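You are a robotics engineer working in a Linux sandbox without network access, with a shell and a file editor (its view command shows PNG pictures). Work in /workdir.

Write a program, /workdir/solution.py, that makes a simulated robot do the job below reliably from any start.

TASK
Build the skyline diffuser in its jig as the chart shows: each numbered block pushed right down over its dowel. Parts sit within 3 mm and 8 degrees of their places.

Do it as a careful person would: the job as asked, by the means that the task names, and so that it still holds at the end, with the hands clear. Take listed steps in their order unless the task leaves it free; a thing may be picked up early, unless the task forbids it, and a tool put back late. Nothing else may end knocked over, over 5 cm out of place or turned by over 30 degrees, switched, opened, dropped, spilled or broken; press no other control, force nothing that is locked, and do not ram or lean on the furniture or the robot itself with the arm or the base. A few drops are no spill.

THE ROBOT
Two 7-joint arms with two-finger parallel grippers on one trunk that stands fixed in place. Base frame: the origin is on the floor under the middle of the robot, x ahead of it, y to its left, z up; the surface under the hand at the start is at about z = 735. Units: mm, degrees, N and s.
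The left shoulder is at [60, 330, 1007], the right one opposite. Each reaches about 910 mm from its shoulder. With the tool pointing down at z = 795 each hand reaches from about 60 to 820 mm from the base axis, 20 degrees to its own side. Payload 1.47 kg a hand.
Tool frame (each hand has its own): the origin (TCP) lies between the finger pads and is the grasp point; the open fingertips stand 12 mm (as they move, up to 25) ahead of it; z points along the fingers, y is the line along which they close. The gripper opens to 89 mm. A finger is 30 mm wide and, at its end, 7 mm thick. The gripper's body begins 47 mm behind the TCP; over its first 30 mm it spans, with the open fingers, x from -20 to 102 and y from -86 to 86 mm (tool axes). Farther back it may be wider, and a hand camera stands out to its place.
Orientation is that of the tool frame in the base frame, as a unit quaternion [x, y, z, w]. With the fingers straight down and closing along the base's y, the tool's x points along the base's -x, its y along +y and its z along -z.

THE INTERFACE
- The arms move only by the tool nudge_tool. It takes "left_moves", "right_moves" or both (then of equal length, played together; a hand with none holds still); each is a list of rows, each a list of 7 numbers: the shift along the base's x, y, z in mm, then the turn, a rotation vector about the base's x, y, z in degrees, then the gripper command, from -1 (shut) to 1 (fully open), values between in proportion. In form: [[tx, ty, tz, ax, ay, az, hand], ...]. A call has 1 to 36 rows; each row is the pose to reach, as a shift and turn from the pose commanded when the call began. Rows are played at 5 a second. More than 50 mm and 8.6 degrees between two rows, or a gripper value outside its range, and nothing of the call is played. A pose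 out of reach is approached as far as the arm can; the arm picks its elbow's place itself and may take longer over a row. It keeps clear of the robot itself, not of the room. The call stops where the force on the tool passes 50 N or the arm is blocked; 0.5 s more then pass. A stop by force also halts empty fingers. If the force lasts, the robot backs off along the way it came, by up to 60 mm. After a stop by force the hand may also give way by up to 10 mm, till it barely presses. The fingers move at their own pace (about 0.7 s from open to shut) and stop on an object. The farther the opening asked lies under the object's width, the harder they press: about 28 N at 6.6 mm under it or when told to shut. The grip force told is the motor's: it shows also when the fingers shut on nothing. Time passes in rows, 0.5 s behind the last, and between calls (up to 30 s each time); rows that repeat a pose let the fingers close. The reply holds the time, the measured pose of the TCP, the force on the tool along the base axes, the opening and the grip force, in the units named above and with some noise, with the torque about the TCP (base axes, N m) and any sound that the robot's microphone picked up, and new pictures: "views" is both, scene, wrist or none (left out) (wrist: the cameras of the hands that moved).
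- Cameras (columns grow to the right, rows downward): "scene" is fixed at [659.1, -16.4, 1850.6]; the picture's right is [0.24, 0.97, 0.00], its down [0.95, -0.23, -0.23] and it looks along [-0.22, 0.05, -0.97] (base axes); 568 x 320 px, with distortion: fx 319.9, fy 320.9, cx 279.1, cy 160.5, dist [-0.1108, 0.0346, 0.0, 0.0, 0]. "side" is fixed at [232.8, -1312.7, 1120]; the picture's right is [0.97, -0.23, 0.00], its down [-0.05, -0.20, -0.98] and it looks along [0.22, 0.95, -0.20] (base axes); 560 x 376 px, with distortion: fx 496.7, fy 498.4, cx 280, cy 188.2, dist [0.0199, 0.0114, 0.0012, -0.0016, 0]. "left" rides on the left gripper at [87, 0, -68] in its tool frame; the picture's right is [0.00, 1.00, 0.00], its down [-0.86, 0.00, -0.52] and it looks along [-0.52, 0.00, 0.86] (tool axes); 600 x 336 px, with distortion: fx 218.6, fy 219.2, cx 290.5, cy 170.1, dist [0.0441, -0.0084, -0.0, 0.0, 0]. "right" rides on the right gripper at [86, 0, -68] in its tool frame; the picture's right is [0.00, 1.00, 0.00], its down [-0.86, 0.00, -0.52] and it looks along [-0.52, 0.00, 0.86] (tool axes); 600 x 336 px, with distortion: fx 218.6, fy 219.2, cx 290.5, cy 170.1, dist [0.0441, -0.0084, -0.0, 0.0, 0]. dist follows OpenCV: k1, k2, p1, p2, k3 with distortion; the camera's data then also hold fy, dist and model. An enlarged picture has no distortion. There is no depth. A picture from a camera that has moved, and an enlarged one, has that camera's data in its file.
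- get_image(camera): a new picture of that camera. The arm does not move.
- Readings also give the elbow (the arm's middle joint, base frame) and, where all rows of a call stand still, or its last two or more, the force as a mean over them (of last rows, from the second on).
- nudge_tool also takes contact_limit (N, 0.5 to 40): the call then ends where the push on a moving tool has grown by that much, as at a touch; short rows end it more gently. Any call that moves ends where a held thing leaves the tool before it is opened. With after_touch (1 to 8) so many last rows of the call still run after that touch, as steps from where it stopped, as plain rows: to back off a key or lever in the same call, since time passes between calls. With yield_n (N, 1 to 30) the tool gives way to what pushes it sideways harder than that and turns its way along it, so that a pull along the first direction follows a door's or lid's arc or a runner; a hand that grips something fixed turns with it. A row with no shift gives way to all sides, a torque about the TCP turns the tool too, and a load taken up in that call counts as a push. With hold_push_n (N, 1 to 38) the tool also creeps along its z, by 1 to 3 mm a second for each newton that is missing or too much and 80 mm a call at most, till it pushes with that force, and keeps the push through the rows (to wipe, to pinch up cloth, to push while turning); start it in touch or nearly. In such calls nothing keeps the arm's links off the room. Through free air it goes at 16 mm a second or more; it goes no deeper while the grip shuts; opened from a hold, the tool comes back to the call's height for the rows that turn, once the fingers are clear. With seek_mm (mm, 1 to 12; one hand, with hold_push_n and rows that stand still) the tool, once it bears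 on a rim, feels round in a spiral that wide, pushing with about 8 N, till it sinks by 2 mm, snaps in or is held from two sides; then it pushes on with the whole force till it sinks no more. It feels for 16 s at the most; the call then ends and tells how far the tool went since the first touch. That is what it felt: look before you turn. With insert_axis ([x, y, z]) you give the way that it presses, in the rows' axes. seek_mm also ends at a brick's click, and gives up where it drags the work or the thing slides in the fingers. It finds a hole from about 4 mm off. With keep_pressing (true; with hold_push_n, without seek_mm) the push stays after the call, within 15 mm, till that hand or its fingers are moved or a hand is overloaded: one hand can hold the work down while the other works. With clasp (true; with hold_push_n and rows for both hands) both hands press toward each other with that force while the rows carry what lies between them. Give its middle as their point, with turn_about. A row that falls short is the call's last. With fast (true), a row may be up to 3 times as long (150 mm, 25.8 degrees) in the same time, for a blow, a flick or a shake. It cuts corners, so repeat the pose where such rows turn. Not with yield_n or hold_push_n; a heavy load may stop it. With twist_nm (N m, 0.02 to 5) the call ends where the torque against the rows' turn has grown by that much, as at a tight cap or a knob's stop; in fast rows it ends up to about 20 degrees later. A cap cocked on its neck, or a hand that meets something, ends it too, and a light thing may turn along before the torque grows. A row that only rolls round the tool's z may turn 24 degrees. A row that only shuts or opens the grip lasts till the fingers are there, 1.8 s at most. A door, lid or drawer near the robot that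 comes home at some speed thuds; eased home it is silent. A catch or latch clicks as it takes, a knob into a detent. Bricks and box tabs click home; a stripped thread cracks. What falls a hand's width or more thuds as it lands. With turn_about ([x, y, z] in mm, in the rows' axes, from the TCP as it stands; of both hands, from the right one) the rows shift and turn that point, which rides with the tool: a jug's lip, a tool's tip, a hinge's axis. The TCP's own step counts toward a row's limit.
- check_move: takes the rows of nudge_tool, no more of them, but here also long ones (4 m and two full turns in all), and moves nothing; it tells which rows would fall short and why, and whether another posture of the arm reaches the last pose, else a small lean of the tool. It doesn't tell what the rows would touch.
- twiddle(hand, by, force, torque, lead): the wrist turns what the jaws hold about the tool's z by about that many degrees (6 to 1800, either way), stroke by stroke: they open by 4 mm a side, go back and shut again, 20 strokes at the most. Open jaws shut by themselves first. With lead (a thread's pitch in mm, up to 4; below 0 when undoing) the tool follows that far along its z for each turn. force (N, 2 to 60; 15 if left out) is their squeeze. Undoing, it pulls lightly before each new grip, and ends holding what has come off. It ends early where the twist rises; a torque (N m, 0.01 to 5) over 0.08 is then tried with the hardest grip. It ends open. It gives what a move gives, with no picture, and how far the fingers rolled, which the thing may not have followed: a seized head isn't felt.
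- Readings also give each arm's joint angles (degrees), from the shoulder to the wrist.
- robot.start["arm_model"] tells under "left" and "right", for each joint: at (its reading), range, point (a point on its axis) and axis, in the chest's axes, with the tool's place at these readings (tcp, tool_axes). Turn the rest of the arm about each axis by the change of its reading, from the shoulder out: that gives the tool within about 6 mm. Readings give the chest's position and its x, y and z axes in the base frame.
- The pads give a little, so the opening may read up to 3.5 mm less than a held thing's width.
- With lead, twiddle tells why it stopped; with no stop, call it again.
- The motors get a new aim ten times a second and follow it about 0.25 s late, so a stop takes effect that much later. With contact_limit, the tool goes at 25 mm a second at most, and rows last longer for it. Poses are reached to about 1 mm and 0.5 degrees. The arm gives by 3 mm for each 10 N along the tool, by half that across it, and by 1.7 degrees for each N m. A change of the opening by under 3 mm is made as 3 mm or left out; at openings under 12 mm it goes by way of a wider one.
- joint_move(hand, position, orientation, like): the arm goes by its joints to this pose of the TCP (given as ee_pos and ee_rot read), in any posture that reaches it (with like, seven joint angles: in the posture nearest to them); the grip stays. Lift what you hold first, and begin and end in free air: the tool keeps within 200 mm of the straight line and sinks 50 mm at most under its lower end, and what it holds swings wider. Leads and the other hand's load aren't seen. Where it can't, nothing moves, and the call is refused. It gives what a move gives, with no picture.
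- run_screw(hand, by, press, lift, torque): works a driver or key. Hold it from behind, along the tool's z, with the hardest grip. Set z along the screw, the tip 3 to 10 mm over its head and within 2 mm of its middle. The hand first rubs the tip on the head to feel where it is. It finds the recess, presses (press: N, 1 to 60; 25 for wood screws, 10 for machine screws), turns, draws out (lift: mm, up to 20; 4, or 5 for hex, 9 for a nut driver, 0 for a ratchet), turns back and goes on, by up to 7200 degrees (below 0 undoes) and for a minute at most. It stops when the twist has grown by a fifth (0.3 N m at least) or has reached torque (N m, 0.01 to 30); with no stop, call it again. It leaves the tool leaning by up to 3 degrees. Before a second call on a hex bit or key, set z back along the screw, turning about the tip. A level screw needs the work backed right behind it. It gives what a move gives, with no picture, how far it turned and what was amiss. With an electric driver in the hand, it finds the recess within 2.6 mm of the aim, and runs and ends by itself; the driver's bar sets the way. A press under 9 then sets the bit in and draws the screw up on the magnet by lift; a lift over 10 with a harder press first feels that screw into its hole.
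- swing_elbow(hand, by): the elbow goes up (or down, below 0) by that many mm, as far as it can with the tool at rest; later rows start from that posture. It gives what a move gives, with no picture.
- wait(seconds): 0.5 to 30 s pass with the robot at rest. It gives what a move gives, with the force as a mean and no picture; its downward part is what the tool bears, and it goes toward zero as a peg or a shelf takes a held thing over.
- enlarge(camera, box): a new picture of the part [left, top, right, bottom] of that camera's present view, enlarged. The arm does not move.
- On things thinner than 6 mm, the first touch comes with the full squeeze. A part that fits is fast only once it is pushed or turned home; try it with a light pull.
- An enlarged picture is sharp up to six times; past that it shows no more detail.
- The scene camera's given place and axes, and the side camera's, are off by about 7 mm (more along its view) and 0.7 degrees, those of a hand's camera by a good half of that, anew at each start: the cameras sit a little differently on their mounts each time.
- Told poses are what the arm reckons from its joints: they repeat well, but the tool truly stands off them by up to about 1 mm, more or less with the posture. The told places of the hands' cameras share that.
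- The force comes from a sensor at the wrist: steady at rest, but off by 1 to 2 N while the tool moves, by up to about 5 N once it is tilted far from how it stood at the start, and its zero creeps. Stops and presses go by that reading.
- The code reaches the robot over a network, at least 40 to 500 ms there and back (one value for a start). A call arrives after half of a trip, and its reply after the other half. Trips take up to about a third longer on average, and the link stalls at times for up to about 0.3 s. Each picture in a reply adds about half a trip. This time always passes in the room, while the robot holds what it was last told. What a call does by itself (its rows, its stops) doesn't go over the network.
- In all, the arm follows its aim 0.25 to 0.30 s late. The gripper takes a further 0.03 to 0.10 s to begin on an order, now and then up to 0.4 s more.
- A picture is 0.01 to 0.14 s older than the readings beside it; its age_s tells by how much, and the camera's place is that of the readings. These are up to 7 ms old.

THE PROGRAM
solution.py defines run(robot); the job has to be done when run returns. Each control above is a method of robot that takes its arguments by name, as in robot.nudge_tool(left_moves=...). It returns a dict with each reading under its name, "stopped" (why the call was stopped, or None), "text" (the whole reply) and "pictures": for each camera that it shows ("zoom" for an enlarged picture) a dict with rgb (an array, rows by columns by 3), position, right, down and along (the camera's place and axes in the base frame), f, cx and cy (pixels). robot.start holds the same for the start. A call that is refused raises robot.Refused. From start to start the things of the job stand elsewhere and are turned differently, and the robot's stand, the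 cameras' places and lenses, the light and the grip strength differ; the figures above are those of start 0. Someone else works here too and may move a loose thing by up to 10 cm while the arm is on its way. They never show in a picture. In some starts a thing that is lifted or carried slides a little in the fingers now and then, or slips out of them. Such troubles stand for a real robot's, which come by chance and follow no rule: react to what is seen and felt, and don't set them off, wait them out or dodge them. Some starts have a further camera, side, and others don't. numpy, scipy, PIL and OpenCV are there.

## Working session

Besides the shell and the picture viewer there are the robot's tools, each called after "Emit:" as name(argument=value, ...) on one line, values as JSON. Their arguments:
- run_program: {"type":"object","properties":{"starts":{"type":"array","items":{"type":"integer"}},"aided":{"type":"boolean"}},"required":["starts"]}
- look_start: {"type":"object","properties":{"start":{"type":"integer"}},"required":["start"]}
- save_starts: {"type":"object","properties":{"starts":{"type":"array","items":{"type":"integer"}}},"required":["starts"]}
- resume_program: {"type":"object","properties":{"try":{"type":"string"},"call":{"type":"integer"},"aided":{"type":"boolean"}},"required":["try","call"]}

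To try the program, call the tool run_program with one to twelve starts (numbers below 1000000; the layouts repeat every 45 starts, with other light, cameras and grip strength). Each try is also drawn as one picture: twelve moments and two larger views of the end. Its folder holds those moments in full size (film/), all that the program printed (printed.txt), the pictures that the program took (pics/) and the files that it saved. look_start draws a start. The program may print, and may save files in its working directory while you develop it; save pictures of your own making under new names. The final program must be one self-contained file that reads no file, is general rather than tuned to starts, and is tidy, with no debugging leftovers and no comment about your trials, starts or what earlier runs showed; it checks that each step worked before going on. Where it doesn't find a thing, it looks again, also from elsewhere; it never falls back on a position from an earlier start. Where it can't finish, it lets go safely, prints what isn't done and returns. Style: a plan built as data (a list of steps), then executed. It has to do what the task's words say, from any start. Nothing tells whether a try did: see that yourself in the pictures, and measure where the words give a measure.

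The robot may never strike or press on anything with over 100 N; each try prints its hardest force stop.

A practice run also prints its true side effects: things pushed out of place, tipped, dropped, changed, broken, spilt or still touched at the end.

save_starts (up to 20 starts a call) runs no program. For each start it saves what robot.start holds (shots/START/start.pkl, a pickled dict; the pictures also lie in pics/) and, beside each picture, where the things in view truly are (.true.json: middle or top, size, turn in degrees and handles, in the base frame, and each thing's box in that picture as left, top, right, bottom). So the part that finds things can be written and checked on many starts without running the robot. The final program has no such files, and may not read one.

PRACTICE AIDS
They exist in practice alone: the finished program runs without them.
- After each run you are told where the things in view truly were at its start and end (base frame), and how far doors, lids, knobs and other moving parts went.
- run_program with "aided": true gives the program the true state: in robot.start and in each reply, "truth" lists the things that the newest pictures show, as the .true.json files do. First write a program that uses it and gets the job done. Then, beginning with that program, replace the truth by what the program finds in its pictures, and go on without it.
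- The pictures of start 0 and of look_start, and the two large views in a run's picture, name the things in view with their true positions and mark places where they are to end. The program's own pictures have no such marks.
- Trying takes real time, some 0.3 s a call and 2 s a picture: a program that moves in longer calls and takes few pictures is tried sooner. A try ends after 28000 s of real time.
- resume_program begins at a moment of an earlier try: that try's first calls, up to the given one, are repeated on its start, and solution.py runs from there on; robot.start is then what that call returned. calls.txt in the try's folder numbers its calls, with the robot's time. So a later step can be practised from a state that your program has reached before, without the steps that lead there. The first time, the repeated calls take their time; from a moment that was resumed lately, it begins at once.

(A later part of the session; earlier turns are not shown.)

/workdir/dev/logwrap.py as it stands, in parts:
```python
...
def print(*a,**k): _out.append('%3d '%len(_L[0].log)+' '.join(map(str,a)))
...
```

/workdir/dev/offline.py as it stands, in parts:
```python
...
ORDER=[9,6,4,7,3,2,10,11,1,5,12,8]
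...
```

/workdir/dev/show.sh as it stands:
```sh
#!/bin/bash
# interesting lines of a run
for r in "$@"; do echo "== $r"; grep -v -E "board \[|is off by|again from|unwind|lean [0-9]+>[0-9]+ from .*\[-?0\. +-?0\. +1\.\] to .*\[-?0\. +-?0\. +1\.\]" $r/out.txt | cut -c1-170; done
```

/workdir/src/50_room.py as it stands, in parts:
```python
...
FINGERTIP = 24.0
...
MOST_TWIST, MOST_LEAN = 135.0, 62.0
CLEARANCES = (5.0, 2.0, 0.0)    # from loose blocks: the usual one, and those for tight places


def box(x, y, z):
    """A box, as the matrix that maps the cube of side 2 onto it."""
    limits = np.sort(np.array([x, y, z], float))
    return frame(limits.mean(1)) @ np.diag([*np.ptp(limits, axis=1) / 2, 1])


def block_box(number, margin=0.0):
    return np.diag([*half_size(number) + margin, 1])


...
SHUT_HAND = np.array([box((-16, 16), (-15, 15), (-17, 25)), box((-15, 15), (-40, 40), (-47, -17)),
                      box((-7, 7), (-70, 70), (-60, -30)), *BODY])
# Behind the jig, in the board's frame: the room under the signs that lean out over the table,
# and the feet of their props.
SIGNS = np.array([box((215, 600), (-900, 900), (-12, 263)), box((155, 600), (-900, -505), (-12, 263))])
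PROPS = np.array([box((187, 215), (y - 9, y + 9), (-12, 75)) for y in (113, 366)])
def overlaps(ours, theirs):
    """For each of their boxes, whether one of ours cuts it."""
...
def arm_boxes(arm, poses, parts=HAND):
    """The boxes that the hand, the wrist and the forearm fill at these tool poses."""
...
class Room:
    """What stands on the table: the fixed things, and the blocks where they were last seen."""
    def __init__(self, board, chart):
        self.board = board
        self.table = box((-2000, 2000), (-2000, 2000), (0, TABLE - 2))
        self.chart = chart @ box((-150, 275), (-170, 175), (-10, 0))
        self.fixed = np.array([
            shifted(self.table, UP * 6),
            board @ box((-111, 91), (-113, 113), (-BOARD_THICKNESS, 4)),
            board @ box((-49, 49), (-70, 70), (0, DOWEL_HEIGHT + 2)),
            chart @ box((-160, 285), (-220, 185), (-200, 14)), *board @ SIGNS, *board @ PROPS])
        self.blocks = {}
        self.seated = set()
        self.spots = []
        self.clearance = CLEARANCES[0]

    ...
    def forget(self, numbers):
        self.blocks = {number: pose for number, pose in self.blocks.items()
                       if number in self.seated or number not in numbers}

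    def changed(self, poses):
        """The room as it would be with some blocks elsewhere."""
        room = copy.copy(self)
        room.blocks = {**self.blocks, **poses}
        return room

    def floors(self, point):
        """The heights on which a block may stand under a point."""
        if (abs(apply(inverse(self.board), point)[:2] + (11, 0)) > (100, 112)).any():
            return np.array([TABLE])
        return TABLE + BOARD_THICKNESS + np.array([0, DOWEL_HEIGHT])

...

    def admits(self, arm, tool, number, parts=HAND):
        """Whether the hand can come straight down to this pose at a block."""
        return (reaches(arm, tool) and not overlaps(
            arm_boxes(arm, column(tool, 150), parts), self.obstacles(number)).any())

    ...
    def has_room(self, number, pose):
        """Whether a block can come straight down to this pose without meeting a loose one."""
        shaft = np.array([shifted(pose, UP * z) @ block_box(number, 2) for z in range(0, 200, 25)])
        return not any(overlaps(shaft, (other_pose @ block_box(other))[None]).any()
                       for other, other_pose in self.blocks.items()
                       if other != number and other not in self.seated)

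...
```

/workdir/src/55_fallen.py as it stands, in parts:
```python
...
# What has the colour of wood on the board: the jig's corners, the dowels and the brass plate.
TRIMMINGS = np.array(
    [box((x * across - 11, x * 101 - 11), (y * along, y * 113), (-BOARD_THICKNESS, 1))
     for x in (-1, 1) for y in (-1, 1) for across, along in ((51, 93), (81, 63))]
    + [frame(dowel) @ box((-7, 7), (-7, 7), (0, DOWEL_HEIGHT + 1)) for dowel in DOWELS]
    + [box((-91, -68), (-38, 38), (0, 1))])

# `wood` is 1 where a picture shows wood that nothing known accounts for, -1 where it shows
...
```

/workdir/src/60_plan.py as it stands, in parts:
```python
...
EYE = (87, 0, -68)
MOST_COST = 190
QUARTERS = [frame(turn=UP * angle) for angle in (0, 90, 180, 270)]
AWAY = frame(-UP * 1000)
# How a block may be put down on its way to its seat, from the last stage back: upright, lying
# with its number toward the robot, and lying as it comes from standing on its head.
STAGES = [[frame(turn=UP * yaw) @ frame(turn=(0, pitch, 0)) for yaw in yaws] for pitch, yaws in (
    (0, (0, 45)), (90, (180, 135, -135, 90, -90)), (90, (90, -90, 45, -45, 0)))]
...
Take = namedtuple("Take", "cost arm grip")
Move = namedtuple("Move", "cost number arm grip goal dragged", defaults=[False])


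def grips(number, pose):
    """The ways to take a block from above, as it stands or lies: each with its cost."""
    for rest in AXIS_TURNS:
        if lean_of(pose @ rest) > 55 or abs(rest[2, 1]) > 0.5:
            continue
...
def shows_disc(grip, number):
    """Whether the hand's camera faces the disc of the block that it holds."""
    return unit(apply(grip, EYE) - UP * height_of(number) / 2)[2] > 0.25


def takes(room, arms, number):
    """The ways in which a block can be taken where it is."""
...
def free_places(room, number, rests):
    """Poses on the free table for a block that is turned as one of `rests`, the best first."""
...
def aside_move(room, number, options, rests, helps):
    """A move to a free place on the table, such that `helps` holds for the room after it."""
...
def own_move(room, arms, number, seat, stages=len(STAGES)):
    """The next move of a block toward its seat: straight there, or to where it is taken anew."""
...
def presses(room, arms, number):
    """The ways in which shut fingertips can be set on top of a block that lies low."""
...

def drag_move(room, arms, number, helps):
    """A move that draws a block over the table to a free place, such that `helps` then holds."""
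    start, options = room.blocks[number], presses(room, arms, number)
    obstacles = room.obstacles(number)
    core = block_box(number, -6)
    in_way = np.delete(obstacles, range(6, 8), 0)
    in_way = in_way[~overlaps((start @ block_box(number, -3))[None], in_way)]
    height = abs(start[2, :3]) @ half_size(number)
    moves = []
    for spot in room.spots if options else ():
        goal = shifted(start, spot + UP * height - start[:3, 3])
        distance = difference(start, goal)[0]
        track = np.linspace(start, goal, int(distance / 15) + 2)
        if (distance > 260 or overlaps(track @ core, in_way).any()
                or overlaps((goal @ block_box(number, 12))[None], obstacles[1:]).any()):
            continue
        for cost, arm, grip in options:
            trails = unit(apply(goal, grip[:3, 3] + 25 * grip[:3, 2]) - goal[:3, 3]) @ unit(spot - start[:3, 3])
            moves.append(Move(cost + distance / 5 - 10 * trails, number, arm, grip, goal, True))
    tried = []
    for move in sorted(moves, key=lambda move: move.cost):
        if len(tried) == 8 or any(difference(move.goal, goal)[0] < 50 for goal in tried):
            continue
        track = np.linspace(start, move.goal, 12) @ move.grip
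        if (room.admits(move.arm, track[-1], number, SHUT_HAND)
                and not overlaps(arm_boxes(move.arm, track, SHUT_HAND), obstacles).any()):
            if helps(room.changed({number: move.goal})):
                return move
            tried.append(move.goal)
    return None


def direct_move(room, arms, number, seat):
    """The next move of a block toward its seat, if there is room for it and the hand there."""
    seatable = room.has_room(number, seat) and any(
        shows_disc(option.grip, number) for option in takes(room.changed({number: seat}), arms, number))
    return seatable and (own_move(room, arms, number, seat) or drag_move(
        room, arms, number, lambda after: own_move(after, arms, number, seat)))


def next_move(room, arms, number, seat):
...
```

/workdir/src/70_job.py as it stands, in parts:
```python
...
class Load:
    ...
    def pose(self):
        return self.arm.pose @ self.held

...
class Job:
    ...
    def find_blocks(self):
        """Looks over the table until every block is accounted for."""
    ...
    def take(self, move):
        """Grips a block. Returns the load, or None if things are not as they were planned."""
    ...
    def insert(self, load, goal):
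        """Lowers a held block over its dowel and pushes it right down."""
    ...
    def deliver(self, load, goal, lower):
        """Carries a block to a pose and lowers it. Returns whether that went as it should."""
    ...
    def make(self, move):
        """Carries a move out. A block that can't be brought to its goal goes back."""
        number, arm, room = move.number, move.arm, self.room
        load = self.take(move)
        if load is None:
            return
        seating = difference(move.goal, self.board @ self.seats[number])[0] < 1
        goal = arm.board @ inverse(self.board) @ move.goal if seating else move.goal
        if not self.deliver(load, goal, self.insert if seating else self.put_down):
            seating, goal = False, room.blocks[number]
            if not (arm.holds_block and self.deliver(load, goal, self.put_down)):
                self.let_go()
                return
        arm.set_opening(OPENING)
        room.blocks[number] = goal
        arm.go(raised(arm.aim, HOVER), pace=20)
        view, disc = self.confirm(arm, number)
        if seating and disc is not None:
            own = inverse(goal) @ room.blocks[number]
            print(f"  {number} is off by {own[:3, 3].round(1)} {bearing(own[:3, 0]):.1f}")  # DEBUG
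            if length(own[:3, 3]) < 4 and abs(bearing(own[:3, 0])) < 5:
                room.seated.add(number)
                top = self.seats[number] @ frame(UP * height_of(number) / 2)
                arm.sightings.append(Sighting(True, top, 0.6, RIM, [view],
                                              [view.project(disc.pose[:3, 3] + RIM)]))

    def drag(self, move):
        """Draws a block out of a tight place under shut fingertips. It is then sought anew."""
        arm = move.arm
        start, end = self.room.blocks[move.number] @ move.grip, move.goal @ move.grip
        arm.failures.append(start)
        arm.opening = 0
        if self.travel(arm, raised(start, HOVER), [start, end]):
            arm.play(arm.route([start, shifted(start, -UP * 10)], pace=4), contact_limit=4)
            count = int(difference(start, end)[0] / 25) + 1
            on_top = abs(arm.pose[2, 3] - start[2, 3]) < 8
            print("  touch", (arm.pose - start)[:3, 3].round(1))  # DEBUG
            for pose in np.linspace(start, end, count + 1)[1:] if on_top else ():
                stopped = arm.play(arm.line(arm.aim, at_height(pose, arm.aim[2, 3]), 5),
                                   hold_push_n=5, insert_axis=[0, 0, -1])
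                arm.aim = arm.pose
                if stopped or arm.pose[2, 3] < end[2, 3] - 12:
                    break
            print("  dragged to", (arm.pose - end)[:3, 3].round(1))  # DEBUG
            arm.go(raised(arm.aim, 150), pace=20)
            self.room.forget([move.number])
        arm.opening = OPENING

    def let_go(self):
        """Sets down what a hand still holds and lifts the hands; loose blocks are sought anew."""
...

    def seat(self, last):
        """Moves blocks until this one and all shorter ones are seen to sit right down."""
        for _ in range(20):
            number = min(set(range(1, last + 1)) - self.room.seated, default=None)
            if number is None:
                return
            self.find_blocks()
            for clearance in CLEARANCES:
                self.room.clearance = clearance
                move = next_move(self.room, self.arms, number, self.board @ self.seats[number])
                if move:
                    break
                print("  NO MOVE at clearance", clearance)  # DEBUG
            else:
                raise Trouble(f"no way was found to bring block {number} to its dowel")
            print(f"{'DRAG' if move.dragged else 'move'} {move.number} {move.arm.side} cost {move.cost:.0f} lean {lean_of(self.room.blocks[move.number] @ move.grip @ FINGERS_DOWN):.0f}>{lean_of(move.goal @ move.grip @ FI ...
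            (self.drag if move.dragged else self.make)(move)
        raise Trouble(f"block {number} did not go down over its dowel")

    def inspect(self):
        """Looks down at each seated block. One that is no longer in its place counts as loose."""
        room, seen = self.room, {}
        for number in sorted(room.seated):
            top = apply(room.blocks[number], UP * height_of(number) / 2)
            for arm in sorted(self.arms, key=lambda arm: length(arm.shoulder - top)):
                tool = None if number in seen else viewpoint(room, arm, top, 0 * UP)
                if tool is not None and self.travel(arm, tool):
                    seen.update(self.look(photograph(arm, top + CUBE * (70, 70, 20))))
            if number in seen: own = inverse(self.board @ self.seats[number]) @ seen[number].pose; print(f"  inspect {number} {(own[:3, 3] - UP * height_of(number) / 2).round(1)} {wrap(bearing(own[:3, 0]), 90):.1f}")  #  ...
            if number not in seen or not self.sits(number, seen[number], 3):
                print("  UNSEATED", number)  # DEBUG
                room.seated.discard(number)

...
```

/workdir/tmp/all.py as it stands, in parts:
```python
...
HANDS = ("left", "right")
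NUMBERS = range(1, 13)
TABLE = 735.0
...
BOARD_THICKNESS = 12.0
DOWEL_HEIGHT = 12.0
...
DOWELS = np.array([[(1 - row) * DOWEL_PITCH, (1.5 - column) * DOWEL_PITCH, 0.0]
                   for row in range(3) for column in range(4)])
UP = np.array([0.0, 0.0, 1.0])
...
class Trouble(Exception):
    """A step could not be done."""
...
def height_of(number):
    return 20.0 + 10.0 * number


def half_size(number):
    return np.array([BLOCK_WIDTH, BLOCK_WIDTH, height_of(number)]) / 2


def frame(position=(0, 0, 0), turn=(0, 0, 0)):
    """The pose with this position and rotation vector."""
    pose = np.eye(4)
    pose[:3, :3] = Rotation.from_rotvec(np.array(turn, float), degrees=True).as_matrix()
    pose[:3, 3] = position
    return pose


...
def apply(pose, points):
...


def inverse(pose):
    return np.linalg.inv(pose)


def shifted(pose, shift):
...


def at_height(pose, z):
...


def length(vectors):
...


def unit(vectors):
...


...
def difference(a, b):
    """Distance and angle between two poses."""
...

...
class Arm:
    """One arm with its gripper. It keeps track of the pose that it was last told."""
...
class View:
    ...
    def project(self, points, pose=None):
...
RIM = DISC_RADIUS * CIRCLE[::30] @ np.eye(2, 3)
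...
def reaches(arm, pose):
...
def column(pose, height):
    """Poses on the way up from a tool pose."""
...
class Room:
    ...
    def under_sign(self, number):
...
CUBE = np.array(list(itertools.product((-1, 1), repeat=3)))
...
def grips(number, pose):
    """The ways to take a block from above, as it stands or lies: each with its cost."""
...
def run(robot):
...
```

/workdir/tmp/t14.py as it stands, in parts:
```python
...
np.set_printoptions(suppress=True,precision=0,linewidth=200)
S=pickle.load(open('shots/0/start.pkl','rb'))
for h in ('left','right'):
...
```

View /workdir/tmp/a.png

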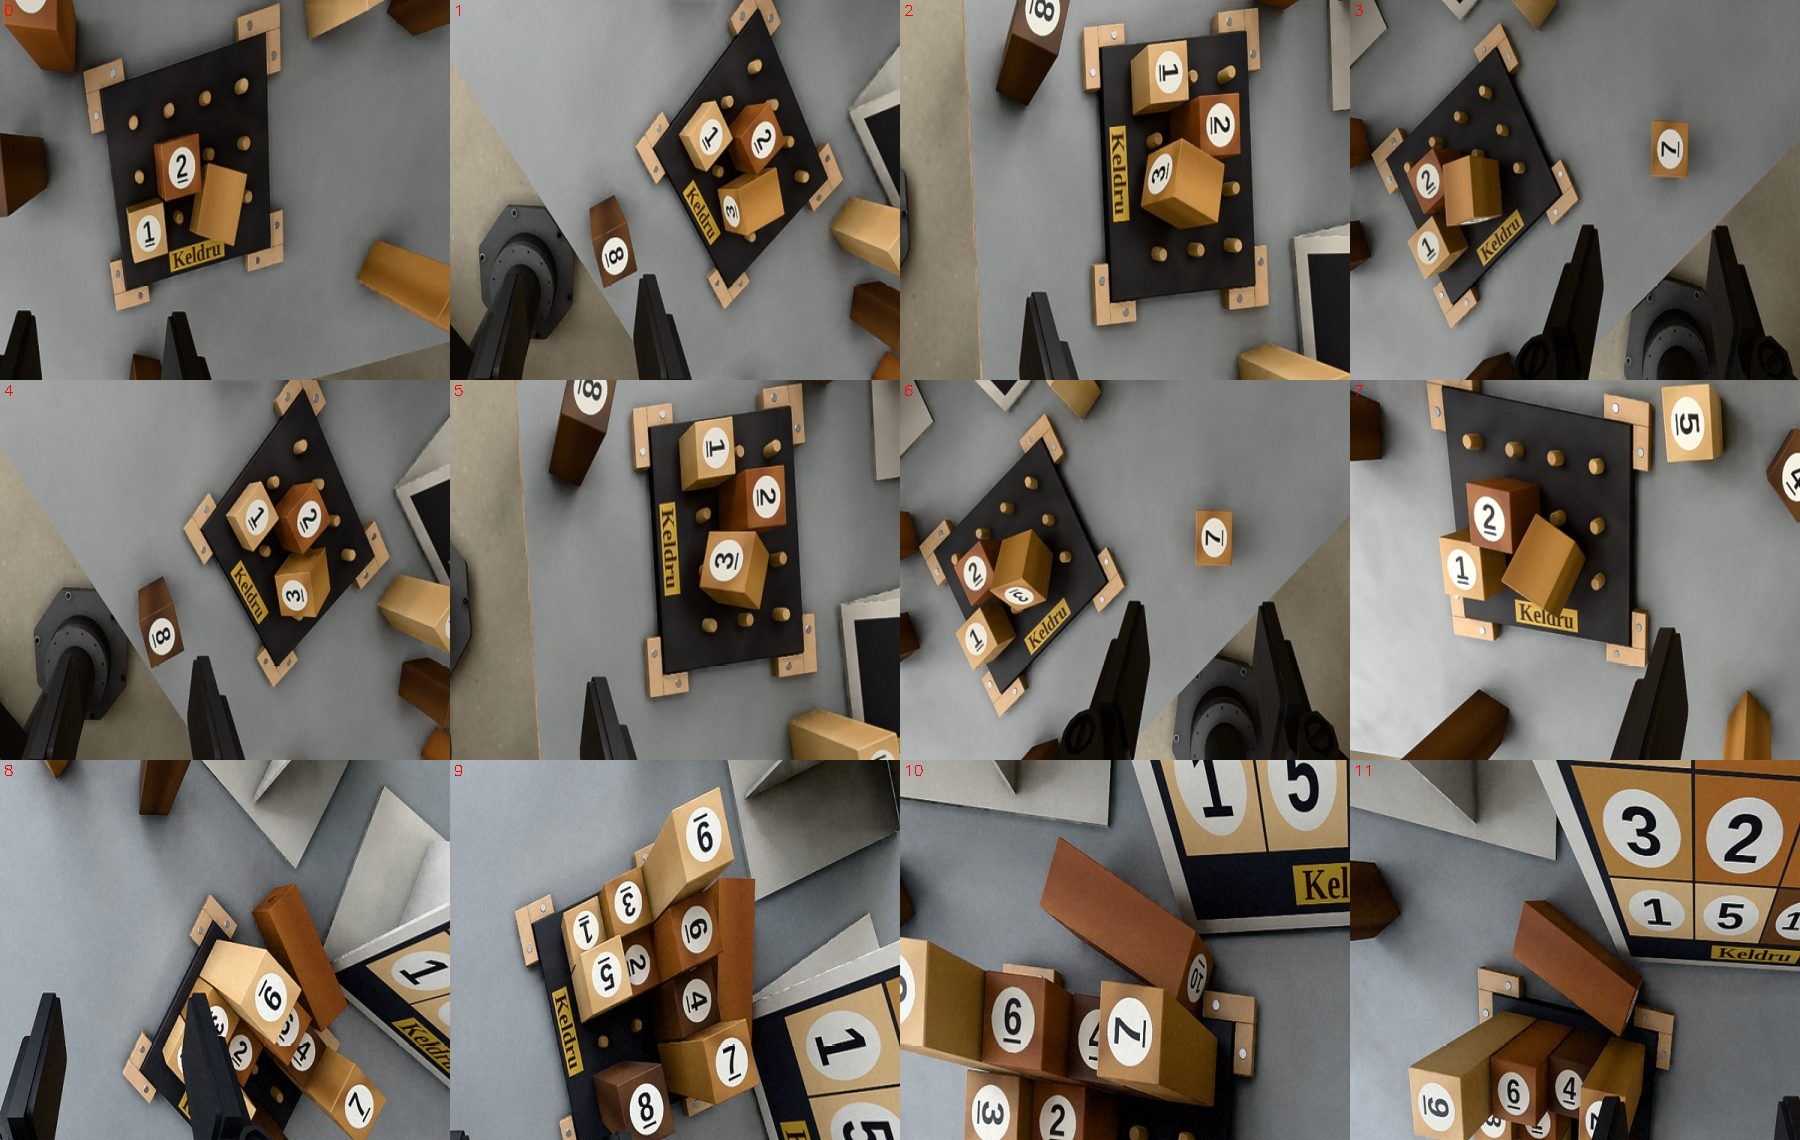

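```bash
cd /workdir && dev/show.sh runs/022_start111 | head -90; cat dev/randplan.py dev/offline.py; ls runs/*/fallen*.pkl | wc -l
```

```text
== runs/022_start111
 82   slid [-0.2  0.   2.7] 0.6
113 Block 3: stopped in row 5 (right hand): the held thing left the tool; the commanded pose is now the measured one
148 FALLEN [3]
162 cannot follow right [ 167. -380.  968.]
174 cannot follow left [ 165. -380.  968.]
174   fit 3 [ 397.8 -416.9  754. ] [-0.36 -0.93 -0.03] up [-1.   -0.03 -0.03] shares 0.90 0.01 -0.01
174   truth 3 [398.0, -417.0, 755.0] yaw -22.0 tilt 90 ERR [-0.2  0.1  0. ] lean 90
174 move 3 right cost 16 lean 45>45 from [ 398. -417.  755.] [-0.4 -0.9  0. ] to [ 444. -345.  760.] [0. 0. 1.]
178   as known 0.97 0.00
197   not taken 3 False 58.1
199   not confirmed 3
264 Block 6: stopped in row 6 (right hand): the held thing left the tool; the commanded pose is now the measured one
298 FALLEN [6]
317   fit 6 [ 742.2 -218.2  769.5] [-0.87 -0.13 -0.48] up [ 0.88  0.01 -0.48] shares 0.54 0.00 -0.06
317   truth 6 [741.0, -217.0, 771.0] yaw -81.0 tilt 62 ERR [ 1.2 -1.2 -1.5] lean 119
317 move 6 right cost 2 lean 29>0 from [ 742. -218.  770.] [-0.9 -0.1 -0.5] to [ 654. -184.  755.] [-1.  0.  0.]
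321   as known 0.74 0.00
329   as known 0.87 0.05
329 move 6 right cost 16 lean 30>60 from [ 654. -184.  755.] [-1.  0.  0.] to [ 654. -184.  775.] [0. 0. 1.]
333   as known 0.95 0.00
341   not confirmed 6
375 FALLEN [6]
397   fit 6 [ 654.4 -183.3  774.7] [ 0.01 -0.01 -1.  ] up [ 0.01 -0.01 -1.  ] shares 0.89 0.01 -0.11
397   truth 6 [654.0, -183.0, 775.0] yaw -180.0 tilt 180 ERR [ 0.4 -0.3  0. ] lean 180
397 move 6 right cost 38 lean 60>30 from [ 654. -183.  775.] [ 0. -0. -1.] to [ 441. -107.  755.] [-1.  0.  0.]
401   as known 0.97 0.00
409   as known 0.99 0.00
409 move 6 left cost 19 lean 30>60 from [ 441. -107.  755.] [-1.  0.  0.] to [ 441. -107.  775.] [0. 0. 1.]
412 cannot follow left [ 435. -107.  850.]
412 move 6 left cost 21 lean 45>45 from [ 441. -107.  755.] [-1.  0.  0.] to [ 441. -107.  775.] [0. 0. 1.]
414 cannot follow left [ 433. -107.  849.]
414 move 6 right cost 21 lean 45>45 from [ 441. -107.  755.] [-1.  0.  0.] to [ 441. -107.  775.] [0. 0. 1.]
418   as known 0.98 0.00
457 Block 7: TEST DROP at [558.5, -180.5, 904.6]
492 FALLEN [7]
514   fit 7 [ 472.5 -186.8  754.2] [-0.97  0.24 -0.01] up [ 1.    0.01 -0.01] shares 0.91 0.01 -0.09
514   truth 7 [472.0, -187.0, 755.0] yaw 8.0 tilt 90 ERR [0.5 0.2 0. ] lean 90
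514 move 7 left cost 21 lean 45>45 from [ 472. -187.  755.] [-1.   0.2  0. ] to [ 477. -186.  780.] [0. 0. 1.]
517 cannot follow left [ 464. -185.  849.]
517 move 7 left cost 22 lean 30>60 from [ 472. -187.  755.] [-1.   0.2  0. ] to [ 477. -186.  780.] [0. 0. 1.]
521   as known 0.94 0.00
544 Block 7: TEST DROP at [658.7, -35.9, 904.8]
578 FALLEN [7]
600   fit 7 [ 622.8 -131.1  754.9] [ 0.06 -1.   -0.02] up [ 0.01 -1.   -0.02] shares 0.91 0.00 -0.07
600   truth 7 [622.0, -132.0, 755.0] yaw 3.0 tilt 90 ERR [0.8 0.9 0. ] lean 90
600 move 7 right cost 12 lean 45>45 from [ 623. -131.  755.] [ 0.1 -1.   0. ] to [ 477. -146.  780.] [0. 0. 1.]
604   as known 0.99 0.00
640 Block 8: TEST DROP at [438.4, 198.6, 920.7]
673 Block 8: TEST DROP at [465.3, 153.0, 921.5]
709 FALLEN [8]
730   fit 8 [479.7  92.4 753.2] [ 0.35 -0.94 -0.  ] up [ 1.   -0.01 -0.  ] shares 0.79 0.02 -0.08
730   truth 8 [479.0, 94.0, 755.0] yaw 20.0 tilt 90 ERR [ 0.7 -1.6  0. ] lean 90
730 move 8 right cost 40 lean 30>60 from [480.  92. 755.] [ 0.4 -0.9  0. ] to [473. 211. 785.] [0. 0. 1.]
735   as known 0.71 0.02
740 Block 8: TEST DROP at [476.3, 103.6, 819.6]
774 FALLEN [8]
795   fit 8 [481.6  93.3 753.2] [ 0.49 -0.87  0.  ] up [0. 1. 0.] shares 0.78 0.01 -0.07
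795   truth 8 [480.0, 95.0, 755.0] yaw 29.0 tilt 90 ERR [ 1.6 -1.7  0. ] lean 90
795 move 8 right cost 16 lean 30>30 from [482.  93. 755.] [ 0.5 -0.9  0. ] to [473. 211. 755.] [-1.  0.  0.]
800   as known 0.93 0.00
808   as known 0.94 0.03
808 move 8 right cost 18 lean 30>60 from [473. 211. 755.] [-1.  0.  0.] to [473. 211. 785.] [0. 0. 1.]
811 cannot follow right [467. 211. 850.]
811 move 8 right cost 21 lean 45>45 from [473. 211. 755.] [-1.  0.  0.] to [473. 211. 785.] [0. 0. 1.]
813 cannot follow right [464. 211. 849.]
813 move 8 right cost 24 lean 30>60 from [473. 211. 755.] [-1.  0.  0.] to [473. 211. 785.] [0. 0. 1.]
815 cannot follow right [435. 211. 850.]
815 move 8 right cost 27 lean 45>45 from [473. 211. 755.] [-1.  0.  0.] to [473. 211. 785.] [0. 0. 1.]
817 cannot follow right [432. 211. 849.]
817 move 8 left cost 27 lean 45>45 from [473. 211. 755.] [-1.  0.  0.] to [473. 211. 785.] [0. 0. 1.]
821   as known 0.93 0.03
913   inspect 1 [ 1.4 -2.5 -0.2] -0.1
913   inspect 2 [ 0.7 -2.   0.8] -0.2
913   inspect 3 [ 1.  -2.   0.4] -0.3
916   inspect 4 [-0.9 -2.1  1.8] 0.4
916   inspect 5 [ 0.1 -1.5 -0.9] 0.3
916   inspect 6 [-0.2 -2.2  0.8] -0.3
916   inspect 7 [-0.7 -1.9  0.8] 0.8
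921   inspect 8 [-0.1  0.8  0.9] 0.3
925   inspect 9 [ 0.6 -2.8 -0.4] -0.9
925   inspect 10 [ 0.8 -2.1  1.6] 0.1
925   inspect 11 [ 0.6 -0.7  1.4] -0.0
925   inspect 12 [ 1.6 -1.1  2. ] -0.4
927 cpu 78 s, calls 927, test drops 5
import sys;sys.path.insert(0,'dev')
from replan import *
import signal
def case(seed):
    rng=np.random.default_rng(seed)
    while True:
        s=int(rng.choice(sorted(map(int,os.listdir('shots')))));x=setup(s)
        if x and all(p[2,3]>0 for p in x[0].blocks.values()): break
    room,arms,board=x;n=int(rng.integers(1,13))
    seats={k:board@frame(DOWELS[ORDER.index(k)]+UP*height_of(k)/2) for k in NUMBERS}
    for k in range(1,n): room.blocks[k]=seats[k];room.seated.add(k)
    while True:
        t=rng.random();p=room.blocks[n][:3,3]*t+seats[n][:3,3]*(1-t)+rng.normal(0,55,3)
        pitch=rng.choice([90,180,0],p=[.7,.15,.15]);R_=frame(turn=UP*rng.uniform(0,360))@frame(turn=(0,pitch,0))
        p[2]=TABLE+abs(R_[2,:3])@half_size(n);pose=shifted(R_,p)
        if p[0]<board[0,3]-215: continue
        sol=np.array([board@box((-110,88),(-111,111),(-12,0)),board@box((195,600),(-900,900),(-12,263)),room.chart]+[q@block_box(k) for k,q in room.blocks.items() if k!=n])
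        if not overlaps((pose@block_box(n,1))[None],sol).any(): break
    room.blocks[n]=pose
    return s,room,arms,n,seats[n],pitch
class TO(Exception): pass
def h(*a): raise TO
if __name__=='__main__':
    signal.signal(signal.SIGALRM,h)
    for seed in (range(int(sys.argv[1]),int(sys.argv[2])) if len(sys.argv)==3 else map(int,sys.argv[1].split(','))):
        s,room,arms,n,seat,pitch=case(seed);signal.alarm(90)
        try: out,t=solve(room,arms,n,seat)
        except TO: out,t=['TIMEOUT FAIL'],90
        signal.alarm(0)
        print(seed,'s',s,'bx',room.board[0,3],'n',n,'pitch',pitch,'own',apply(inverse(room.board),room.blocks[n][:3,3])[:2].round(),'dir',bearing(room.blocks[n][:3,2 if pitch==90 else 0]).round(),f'{t:.0f}s',*[o.split('>')[0] for o in out],flush=True)
import sys;sys.path.insert(0,'dev')
from util import *
globals().update(src())
import time
np.set_printoptions(suppress=True,precision=1,linewidth=200)
ORDER=[9,6,4,7,3,2,10,11,1,5,12,8]
def layout(s):
    T={}
    for f in glob.glob(f'shots/{s}/pics/*.true.json'):
        for t in json.load(open(f))['things']:
            T[round((t['size'][2]-20)/10) if 'diffuser block' in t['name'] and 'size' in t else t['name']]=t
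    return T
class R: pass
def setup(s):
    T=layout(s);r=R();r.start=pickle.load(open(f'shots/{s}/start.pkl','rb'))
    arms=[Arm(r,h) for h in HANDS]
    for a in arms: a.joints=np.zeros(7)
    if 'diffuser board' not in T: return None
    b=T['diffuser board'];board=frame(np.add(b['centre'],(10,0,0)))
    c=T.get('diffuser chart',dict(centre=np.add(b['centre'],(230,-230,127)),yaw=-90))
    chart=frame(c['centre'],UP*c['yaw'])@frame((-62,-19,0),(58,0,0))
    room=Room(board,chart)
    for n in NUMBERS:
        if n in T: room.blocks[n]=frame(T[n]['centre'],UP*T[n]['yaw'])
    room.mark_spots()
    for n in NUMBERS: room.blocks.setdefault(n,AWAY)
    return room,arms,board
def desc(m):
    g=m.grip;t=np.degrees(np.arcsin(np.clip(g[2,0],-1,1)));return f'{m.number}{m.arm.side[0]}{t:+.0f}'
if __name__=='__main__':
  for s in map(int,sys.argv[1:]):
    x=setup(s)
    if not x: print(s,'no board');continue
    room,arms,board=x;out=[];t0=time.time()
    for n in NUMBERS:
        if room.blocks[n][2,3]<0: out.append(f'({n}?)')
        seat=board@frame(DOWELS[ORDER.index(n)]+UP*height_of(n)/2)
        for k in range(5):
            if room.blocks[n][2,3]<0: break
            m=next_move(room,arms,n,seat)
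            if not m: out.append(f'FAIL{n}');break
            room.blocks[m.number]=m.goal
            done=m.number==n and length(m.goal[:3,3]-seat[:3,3])<1
            out.append(desc(m)+(f'/{m.cost:.0f}' if done else '>aside'))
            if done: break
        room.blocks[n]=seat;room.seated.add(n)
    print(s,board[:2,3],f'{time.time()-t0:.0f}s',' '.join(out),flush=True)
195
```

```bash
cd /workdir && cp -r src tmp/src_v22 && python3 - <<'E'
import re
def sub(f,a,b,n=1):
    s=open(f).read();assert s.count(a)==n,(f,a,s.count(a));open(f,'w').write(s.replace(a,b))
R='src/50_room.py';P='src/60_plan.py';F='src/55_fallen.py';J='src/70_job.py'
sub(R,'CLEARANCES = (5.0, 2.0, 0.0)    # from loose blocks: the usual one, and those for tight places\n','CLEARANCE = 5.0\n')
sub(R,'self.clearance = CLEARANCES[0]','self.drags = Counter()\n        self.clearance = CLEARANCE')
sub(R,'''# Behind the jig, in the board's frame: the room under the signs that lean out over the table,
# and the feet of their props.
''','''# In the board's frame: the board and the corners of its jig; behind them the room under the
# signs that lean out over the table, and the feet of their props.
BOARD = box((-92, 70), (-93, 93), (-BOARD_THICKNESS, 0))
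CORNERS = np.array([
    box((x * across - 11, x * 101 - 11), (y * along, y * 113), (-BOARD_THICKNESS, 1))
    for x in (-1, 1) for y in (-1, 1) for across, along in ((51, 93), (81, 63))])
''')
sub(R,'''    def admits(self, arm''','''    def can_slide(self, number, goal):
        """Whether a block can slide straight to a pose within the area that the blocks take up."""
        track = np.linspace(self.blocks[number], goal, 15) @ block_box(number, -4)
        edges = [self.chart, *self.board @ np.array([BOARD, *CORNERS, *PROPS])] + [
            pose @ block_box(other) for other, pose in self.blocks.items() if other != number]
        return (length((self.spots - goal[:3, 3])[:, :2]).min() < 50
                and not overlaps(track, np.array(edges)).any())

    def admits(self, arm''')
sub(F,'''TRIMMINGS = np.array(
    [box((x * across - 11, x * 101 - 11), (y * along, y * 113), (-BOARD_THICKNESS, 1))
     for x in (-1, 1) for y in (-1, 1) for across, along in ((51, 93), (81, 63))]
    + [frame(dowel) @ box((-7, 7), (-7, 7), (0, DOWEL_HEIGHT + 1)) for dowel in DOWELS]
    + [box((-91, -68), (-38, 38), (0, 1))])
''','''TRIMMINGS = np.array([
    *CORNERS, *(frame(dowel) @ box((-7, 7), (-7, 7), (0, DOWEL_HEIGHT + 1)) for dowel in DOWELS),
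    box((-91, -68), (-38, 38), (0, 1))])
''')
s=open(P).read()
s=s[:s.index('def drag_move')]+'''def drag_move(room, arms, number, helps):
    """A move that draws a block over the table to a free place, such that `helps` then holds."""
    options = presses(room, arms, number) if room.drags[number] < MOST_DRAGS else []
    start, obstacles = room.blocks[number], room.obstacles(number)
    down = at_height(start, TABLE + abs(start[2, :3]) @ half_size(number))
    moves = []
    for angle, distance in itertools.product(range(0, 360, 10), (60, 110, 170, 240)):
        way = frame(turn=UP * angle)[:3, 0]
        goal = shifted(down, distance * way)
        if (options and room.can_slide(number, goal)
                and not overlaps((goal @ block_box(number, 4))[None], obstacles[1:]).any()):
            for cost, arm, grip in options:
                leads = unit(start[:3, :3] @ apply(grip, (0, 0, FINGERTIP))) @ way
                moves.append(Move(cost + distance / 8 - 10 * leads, number, arm, grip, goal, True))
    tried = []
    for move in sorted(moves, key=lambda move: move.cost):
        if move.cost > MOST_COST or any(difference(move.goal, goal)[0] < 35 for goal in tried):
            continue
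        track = np.linspace(start, move.goal, 12) @ move.grip
        if (room.admits(move.arm, track[-1], number, SHUT_HAND)
                and not overlaps(arm_boxes(move.arm, track, SHUT_HAND), obstacles).any()):
            if helps(room.changed({number: move.goal})):
                return move
            tried.append(move.goal)
    return None


def direct_move(room, arms, number, seat, means):
    """The next move of a block toward its seat, if there is room for it and the hand there."""
    def onward(after):
        return own_move(after, arms, number, seat)

    there = room.changed({number: seat})
    seatable = room.has_room(number, seat) and any(
        shows_disc(option.grip, number) for option in takes(there, arms, number))
    return seatable and (onward(room) or means.drag and drag_move(room, arms, number, onward))


def removable(room, arms, numbers):
    """Whether these blocks can be taken away, one after the other."""
    first = next((number for number in numbers if takes(room, arms, number)), None)
    return not numbers if first is None else removable(room.without([first]), arms, numbers - {first})


def clearing_move(room, arms, number, seat, means):
    """A move of one of the fewest blocks that leave another one no room."""
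    def frees(after, others):
        return direct_move(after.without(others), arms, number, seat, means)

    def distance(other):
        return min(length((room.blocks[other] - pose)[:2, 3]) for pose in (room.blocks[number], seat))

    loose = sorted(set(room.blocks) - room.seated - {number}, key=distance)
    seated = sorted(room.seated, key=lambda other: difference(room.blocks[other], room.blocks[number])[0])
    near = loose[:2] + seated[:6] if means.unseat else loose[:5]
    for count in (1, 2, 3, 4) if frees(room, near) else ():
        for others in map(set, itertools.combinations(near, count)):
            if not (removable(room, arms, others) and frees(room, others)):
                continue
            for other, rests in itertools.product(others, STAGES):
                move = aside_move(room, other, takes(room, arms, other), rests,
                                  lambda after: frees(after, others - {other}))
                if move:
                    return move
    return None


def next_move(room, arms, number, seat):
    """The next move for a block, by the gentlest means that will do, or None."""
    for means in MEANS:
        room.clearance = means.clearance
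        move = (direct_move(room, arms, number, seat, means)
                or clearing_move(room, arms, number, seat, means))
        if move:
            if means != MEANS[0]: print("  MEANS", tuple(means))  # DEBUG
            return move
    return None
'''
open(P,'w').write(s)
sub(P,'AWAY = frame(-UP * 1000)\n','')
sub(P,'MOST_COST = 190\n','MOST_COST, MOST_DRAGS = 190, 3\n')
sub(R,'CLEARANCE = 5.0\n','CLEARANCE = 5.0\nAWAY = frame(-UP * 1000)\n')
sub(R,'''    def floors(self''','''    def without(self, numbers):
        return self.changed(dict.fromkeys(numbers, AWAY))

    def floors(self''')
sub(P,'''defaults=[False])
''','''defaults=[False])
# What a block in a tight place may call for: less clearance from the others, dragging it out,
# and taking seated blocks off their dowels again.
Means = namedtuple("Means", "clearance drag unseat", defaults=[False, False])
MEANS = (Means(CLEARANCE), Means(2), Means(0), Means(2, drag=True), Means(0, drag=True),
         Means(2, unseat=True), Means(0, drag=True, unseat=True))
''')
s=open(J).read()
a=s.index('    def seat(self, last):');b=s.index('    def inspect(self)')
dbg=[l for l in s[a:b].split('\n') if "'DRAG' if" in l][0]
s=s[:a]+'''    def seat(self, last):
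        """Moves blocks until this one and all shorter ones are seen to sit right down."""
        room, number = self.room, None
        for _ in range(25):
            waiting = set(range(1, last + 1)) - room.seated
            if not waiting:
                return
            self.find_blocks()
            number = number or min(waiting)
            move = next_move(room, self.arms, number, self.board @ self.seats[number])
            if move is None:
                raise Trouble(f"no way was found to bring block {number} to its dowel")
'''+dbg+'''
            if move.dragged:
                self.drag(move)
            elif self.make(move) and move.number == number:
                number = None
        raise Trouble(f"block {last} did not get down over its dowel")

'''+s[b:]
open(J,'w').write(s)
sub(J,'''        """Carries a move out. A block that can't be brought to its goal goes back."""
        number, arm, room = move.number, move.arm, self.room
        load = self.take(move)
        if load is None:
            return
''','''        """Carries a move out. Returns whether the block got to its goal; else it goes back."""
        number, arm, room = move.number, move.arm, self.room
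        load = self.take(move)
        if load is None:
            return False
        room.seated.discard(number)
''')
sub(J,'''        if not self.deliver(load, goal, self.insert if seating else self.put_down):
            seating, goal = False, room.blocks[number]
            if not (arm.holds_block and self.deliver(load, goal, self.put_down)):
                self.let_go()
                return
''','''        delivered = self.deliver(load, goal, self.insert if seating else self.put_down)
        if not delivered:
            goal = room.blocks[number]
            if not (arm.holds_block and self.deliver(load, goal, self.put_down)):
                self.let_go()
                return False
''')
sub(J,'        if seating and disc is not None:','        if delivered and seating and disc is not None:')
sub(J,'''                                              [view.project(disc.pose[:3, 3] + RIM)]))

    def drag''','''                                              [view.project(disc.pose[:3, 3] + RIM)]))
        return delivered

    def drag''')
sub(J,'''            self.room.forget([move.number])
        arm.opening''','''            self.room.forget([move.number])
            self.room.drags[move.number] += 1
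        arm.opening''')
E
cat > dev/replan.py <<'E'
"""planner on a saved room: replan.py fallen.pkl ..."""
import sys;sys.path.insert(0,'dev')
from offline import *
_start=pickle.load(open('shots/0/start.pkl','rb'))
def room_of(f):
    d=pickle.load(open(f,'rb'));r=R();r.start=_start
    arms=[Arm(r,h) for h in HANDS]
    for a in arms: a.joints=np.zeros(7)
    old=d['room'];chart=old['chart']@inverse(box((-150, 275), (-170, 175), (-10, 0)))
    room=Room(old['board'],chart);room.blocks=dict(d['after']);room.seated=set(old['seated']);room.spots=old['spots']
    n=min(set(NUMBERS)-room.seated);seat=room.board@frame(DOWELS[ORDER.index(n)]+UP*height_of(n)/2)
    return room,arms,n,seat
_M=[]
next_move.__globals__['print']=lambda *a:_M.append(a[-1])
def solve(room,arms,last,seat=None):
    out=[];t0=time.time();n=None;room=room.changed({});room.seated=set(room.seated)
    for k in range(16):
        w=set(range(1,last+1))-room.seated
        if not w: break
        n=n or min(w);seat=room.board@frame(DOWELS[ORDER.index(n)]+UP*height_of(n)/2);_M.clear()
        m=next_move(room,arms,n,seat)
        if _M: out.append('[%d%s%s]'%(_M[0][0],'d'*_M[0][1],'u'*_M[0][2]))
        if not m: out.append('FAIL');break
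        out.append(f'{"DRAG" if m.dragged else ""}{m.number}{m.arm.side[0]}/{m.cost:.0f}>{m.goal[:2,3].round()}{m.goal[:3,2].round(1)}')
        room=room.changed({m.number:m.goal});room.seated.discard(m.number)
        if m.number==n and length(m.goal[:3,3]-seat[:3,3])<1: room.seated.add(n)
        if m.number==n and not m.dragged: n=None
    else: out.append('LOOP FAIL')
    return out,time.time()-t0
if __name__=='__main__':
    for f in sys.argv[1:]:
        room,arms,n,seat=room_of(f)
        if room.missing: print(f,'missing',room.missing);continue
        out,t=solve(room,arms,n,seat);print(f[5:],n,f'{t:.0f}s',*out,flush=True)
E
export OMP_NUM_THREADS=1; python3 dev/replan.py runs/022_start101/fallen{182,241,304}.pkl & python3 dev/replan.py runs/022_start104/fallen376.pkl; wait
```

```text
022_start101/fallen182.pkl 3 3s [0] 3r/46>[484. -83.][0. 0. 1.] 3l/29>[665.  44.][0. 0. 1.]
022_start104/fallen376.pkl 10 6s FAIL
022_start101/fallen241.pkl 3 18s [0du] 2l/15>[484. -83.][0. 0. 1.] 3l/23>[479. 229.][0. 0. 1.] 2l/13>[665.   2.][0. 0. 1.] 3l/29>[665.  44.][0. 0. 1.]
022_start101/fallen304.pkl 3 8s [2u] 2l/15>[484. -83.][0. 0. 1.] 3l/13>[479. 229.][0. 0. 1.] 2l/13>[665.   2.][0. 0. 1.] 3l/29>[665.  44.][0. 0. 1.]
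```

```bash
cd /workdir && export OMP_NUM_THREADS=1; python3 dev/plot.py runs/022_start104/fallen376.pkl; python3 - <<'E'
import sys;sys.path.insert(0,'dev')
from replan import *
room,arms,n,seat=room_of('runs/022_start104/fallen376.pkl')
print(apply(inverse(room.board),room.blocks[n][:3,3]),room.under_sign(n), apply(inverse(room.board)@room.chart,CUBE).round())
room.clearance=0
for r in (room,room.without(room.seated)):
  C=Counter()
  for (c,g),arm in itertools.product(grips(n,r.blocks[n]),arms):
    tool=r.blocks[n]@g
    if not reaches(arm,tool): C['reach']+=1;continue
    names=['table','board','dowels','chart','s1','s2','p1','p2']+[k for k in r.blocks if k!=n]
    o=overlaps(arm_boxes(arm,column(tool,150)),r.obstacles(n))
    C[tuple(names[i] for i in np.nonzero(o)[0])]+=1
  print(C.most_common(30))
E
```

```text
[112.2  -9.9   7.5] False [[ 118.  -46.  -31.]
 [ 109.  -47.  -26.]
 [ 287.  -24.  269.]
 [ 279.  -25.  274.]
 [ 173. -468.  -31.]
 [ 165. -469.  -26.]
 [ 342. -445.  269.]
 [ 334. -447.  274.]]
[('reach', 234), (('board', 'chart', 4, 7), 21), (('chart', 4, 7), 12), (('chart', 4, 6, 7), 3), (('table', 'board', 'chart', 4, 7), 2), (('board', 'chart', 4, 6, 7), 2), (('table', 'board', 'chart', 4, 6, 7), 1), (('chart', 6, 7), 1)]
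[('reach', 234), (('board', 'chart'), 23), (('chart',), 16), (('table', 'board', 'chart'), 3)]
```

View /workdir/tmp/a.png

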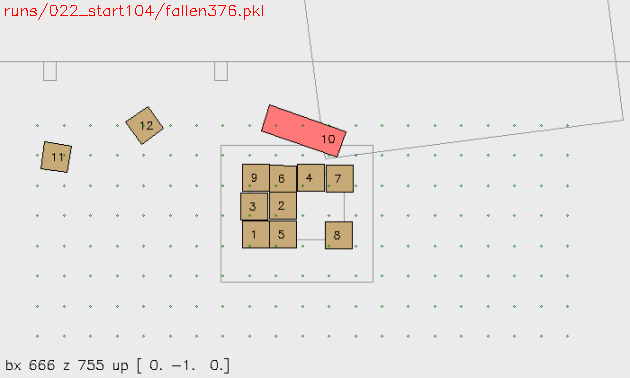

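```bash
cd /workdir && python3 - <<'E'
def sub(f,a,b,n=1):
    s=open(f).read();assert s.count(a)==n,(f,a,s.count(a));open(f,'w').write(s.replace(a,b))
R='src/50_room.py';P='src/60_plan.py'
s=open(R).read();a=s.index('    def can_slide');b=s.index('    def admits')
open(R,'w').write(s[:a]+'''    def can_slide(self, number, start, end):
        """Whether a block can slide straight to a pose within the area that the blocks take up."""
        track = np.linspace(start, end, 20) @ block_box(number, -4)
        edges = [self.chart, *self.board @ np.array([BOARD, *CORNERS, *PROPS])] + [
            pose @ block_box(other) for other, pose in self.blocks.items() if other != number]
        return (length((self.spots - end[:3, 3])[:, :2]).min() < 50
                and not overlaps(track, np.array(edges)).any())

'''+s[b:])
s=open(P).read();a=s.index('def drag_move');b=s.index('def direct_move')
open(P,'w').write(s[:a]+'''def best_drag(room, number, options, ends, place):
    """The cheapest drag of a block to one of some poses, on its way to a place."""
    start, moves = room.blocks[number], []
    for end, (cost, arm, grip) in itertools.product(ends, options):
        way, rest_of_way = (end - start)[:3, 3], (place - end)[:3, 3]
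        pulls = unit(start[:3, :3] @ apply(grip, (0, 0, FINGERTIP))) @ unit(way)
        moves.append(Move(cost + length(way) / 10 + length(rest_of_way) / 6 - 10 * pulls,
                          number, arm, grip, end, True))
    for move in sorted(moves, key=lambda move: move.cost):
        track = np.linspace(start, move.goal, 15) @ move.grip
        if (move.cost < MOST_COST and room.admits(move.arm, track[-1], number, SHUT_HAND)
                and not overlaps(arm_boxes(move.arm, track, SHUT_HAND), room.obstacles(number)).any()):
            return move
    return None


def drag_move(room, arms, number, helps):
    """A drag toward a free place, straight or round a corner, such that `helps` holds there."""
    options = presses(room, arms, number) if room.drags[number] < MOST_DRAGS else []
    if not options:
        return None
    start = room.blocks[number]
    down = at_height(start, TABLE + abs(start[2, :3]) @ half_size(number))
    ring = [shifted(down, distance * frame(turn=UP * angle)[:3, 0])
            for distance in (60, 120, 180, 240) for angle in range(0, 360, 10)]
    stops = [stop for stop in ring if room.can_slide(number, start, stop)]
    places = free_places(room, number, [shifted(start, -start[:3, 3])])
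    for straight, place in itertools.product((True, False), places):
        ends = ([place] * room.can_slide(number, start, place) if straight
                else [stop for stop in stops if room.can_slide(number, stop, place)])
        move = ends and helps(room.changed({number: place})) and best_drag(room, number, options, ends, place)
        if move:
            return move
    return None


'''+s[b:])
sub(P,'MOST_COST, MOST_DRAGS = 190, 3','MOST_COST, MOST_DRAGS = 190, 5')
E
export OMP_NUM_THREADS=1; time python3 dev/replan.py runs/022_start104/fallen376.pkl
python3 - <<'E'
# distinct saved rooms
import glob,pickle,numpy as np
out=[];seen=[]
for f in sorted(glob.glob('/workdir/runs/*/fallen*.pkl')):
    try: d=pickle.load(open(f,'rb'))
    except Exception as e: print(f,e);continue
    if len(d['after'])<12: continue
    miss=[n for n in range(1,13) if n not in d['room']['blocks']]
    key=(f.split('/')[-2],miss[0],d['after'][miss[0]][:3,3])
    if any(k[:2]==key[:2] and np.linalg.norm(k[2]-key[2])<8 for k in seen): continue
    seen.append(key);out.append(f[9:])
open('/workdir/tmp/rooms.txt','w').write('\n'.join(out)+'\n');print(len(out))
E
```

```text
022_start104/fallen376.pkl 10 309s [0du] 9l/13>[474.   1.][0. 0. 1.] [0du] 12l/11>[517. 158.][0. 0. 1.] [0du] 6r/12>[ 475. -156.][0. 0. 1.] [2d] DRAG10l/94>[809. 100.][-0.3 -0.9  0. ] [2d] DRAG10l/51>[561. 316.][-0.3 -0.9  0. ] 10l/3>[516. 315.][-1.  0.  0.] 6r/12>[708. -47.][0. 0. 1.] 9l/13>[707.  -5.][0. 0. 1.] 10l/23>[516. 315.][0. 0. 1.] 10l/10>[666. -89.][0. 0. 1.]
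104
real	5m10.105s
user	5m8.553s
sys	0m1.143s
```

```bash
cd /workdir && export OMP_NUM_THREADS=1; (python3 dev/replan.py $(cat tmp/rooms.txt | grep -v start104) > tmp/rooms.out 2>&1 &) ; python3 - <<'E'
import sys;sys.path.insert(0,'dev')
from replan import *
import cProfile,pstats
room,arms,n,seat=room_of('runs/022_start104/fallen376.pkl')
cProfile.run('m=next_move(room,arms,n,seat)','tmp/prof')
pstats.Stats('tmp/prof').sort_stats('cumtime').print_stats(22)
E
cat tmp/rooms.out | grep -E "\[[0-9]d?u?\] |FAIL|missing| [1-9][0-9]+s " | cut -c1-250; wc -l tmp/rooms.out
```

```text
Sat Dec 26 15:42:40 2026    tmp/prof

         299252379 function calls (299016411 primitive calls) in 290.250 seconds

   Ordered by: cumulative time
   List reduced from 230 to 22 due to restriction <22>

   ncalls  tottime  percall  cumtime  percall filename:lineno(function)
        1    0.000    0.000  290.296  290.296 {built-in method builtins.exec}
        1    0.000    0.000  290.296  290.296 <string>:1(<module>)
        1    0.000    0.000  290.296  290.296 /workdir/tmp/all.py:1228(next_move)
        7    0.001    0.000  285.381   40.769 /workdir/tmp/all.py:1205(clearing_move)
       46    0.004    0.000  257.831    5.605 /workdir/tmp/all.py:1188(direct_move)
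       39    0.000    0.000  252.917    6.485 /workdir/tmp/all.py:1207(frees)
       38    0.041    0.001  231.528    6.093 /workdir/tmp/all.py:1168(drag_move)
      223    0.008    0.000  229.045    1.027 /workdir/tmp/all.py:1190(onward)
  383/223    0.026    0.000  229.036    1.027 /workdir/tmp/all.py:1122(own_move)
      551    0.921    0.002  215.858    0.392 /workdir/tmp/all.py:1065(takes)
  487/482    0.001    0.000  164.245    0.341 {built-in method builtins.next}
  354/349    0.023    0.000  148.233    0.425 /workdir/tmp/all.py:1111(aside_move)
  515/508    0.003    0.000  132.367    0.261 /workdir/tmp/all.py:1118(<genexpr>)
   171742    0.602    0.000  123.539    0.001 /workdir/tmp/all.py:749(admits)
  160/159    0.009    0.000  115.318    0.725 /workdir/tmp/all.py:1132(<lambda>)
317891/82193    0.521    0.000   57.028    0.001 {built-in method builtins.any}
   288178    0.905    0.000   55.779    0.000 /workdir/tmp/all.py:660(reaches)
   177132    0.254    0.000   55.637    0.000 /workdir/tmp/all.py:1073(<genexpr>)
   479928    5.140    0.000   54.858    0.000 /workdir/tmp/all.py:648(wrists)
   232803   15.458    0.000   53.481    0.000 /workdir/tmp/all.py:636(overlaps)
   117849    1.192    0.000   52.821    0.000 /workdir/tmp/all.py:764(hides)


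019_start30/fallen500.pkl 10 6s FAIL
020_start38/fallen315.pkl 8 3s [2] 8l/8>[454. -67.][0. 0. 1.] 8l/1>[575. -32.][0. 0. 1.]
020_start41/fallen376.pkl 10 15s [2d] 12l/2>[504. 219.][0. 0. 1.] [2d] DRAG10l/32>[703. 382.][ 0.4 -0.9 -0. ] 10l/35>[703. 382.][0. 1. 0.] 10l/26>[703. 382.][0. 0. 1.] 10l/3>[615. -40.][0. 0. 1.]
020_start43/fallen772.pkl 11 7s [2d] DRAG11l/15>[651. 100.][ 0.9 -0.5  0. ] 11r/33>[465. 136.][-0.7  0.7  0. ] 11r/12>[465. 136.][0. 0. 1.] 11r/8>[ 568. -132.][0. 0. 1.]
022_start101/fallen182.pkl 3 3s [0] 3r/46>[484. -83.][0. 0. 1.] 3l/29>[665.  44.][0. 0. 1.]
022_start101/fallen241.pkl 3 19s [0du] 2l/15>[484. -83.][0. 0. 1.] 3l/23>[479. 229.][0. 0. 1.] 2l/13>[665.   2.][0. 0. 1.] 3l/29>[665.  44.][0. 0. 1.]
93 tmp/rooms.out
```

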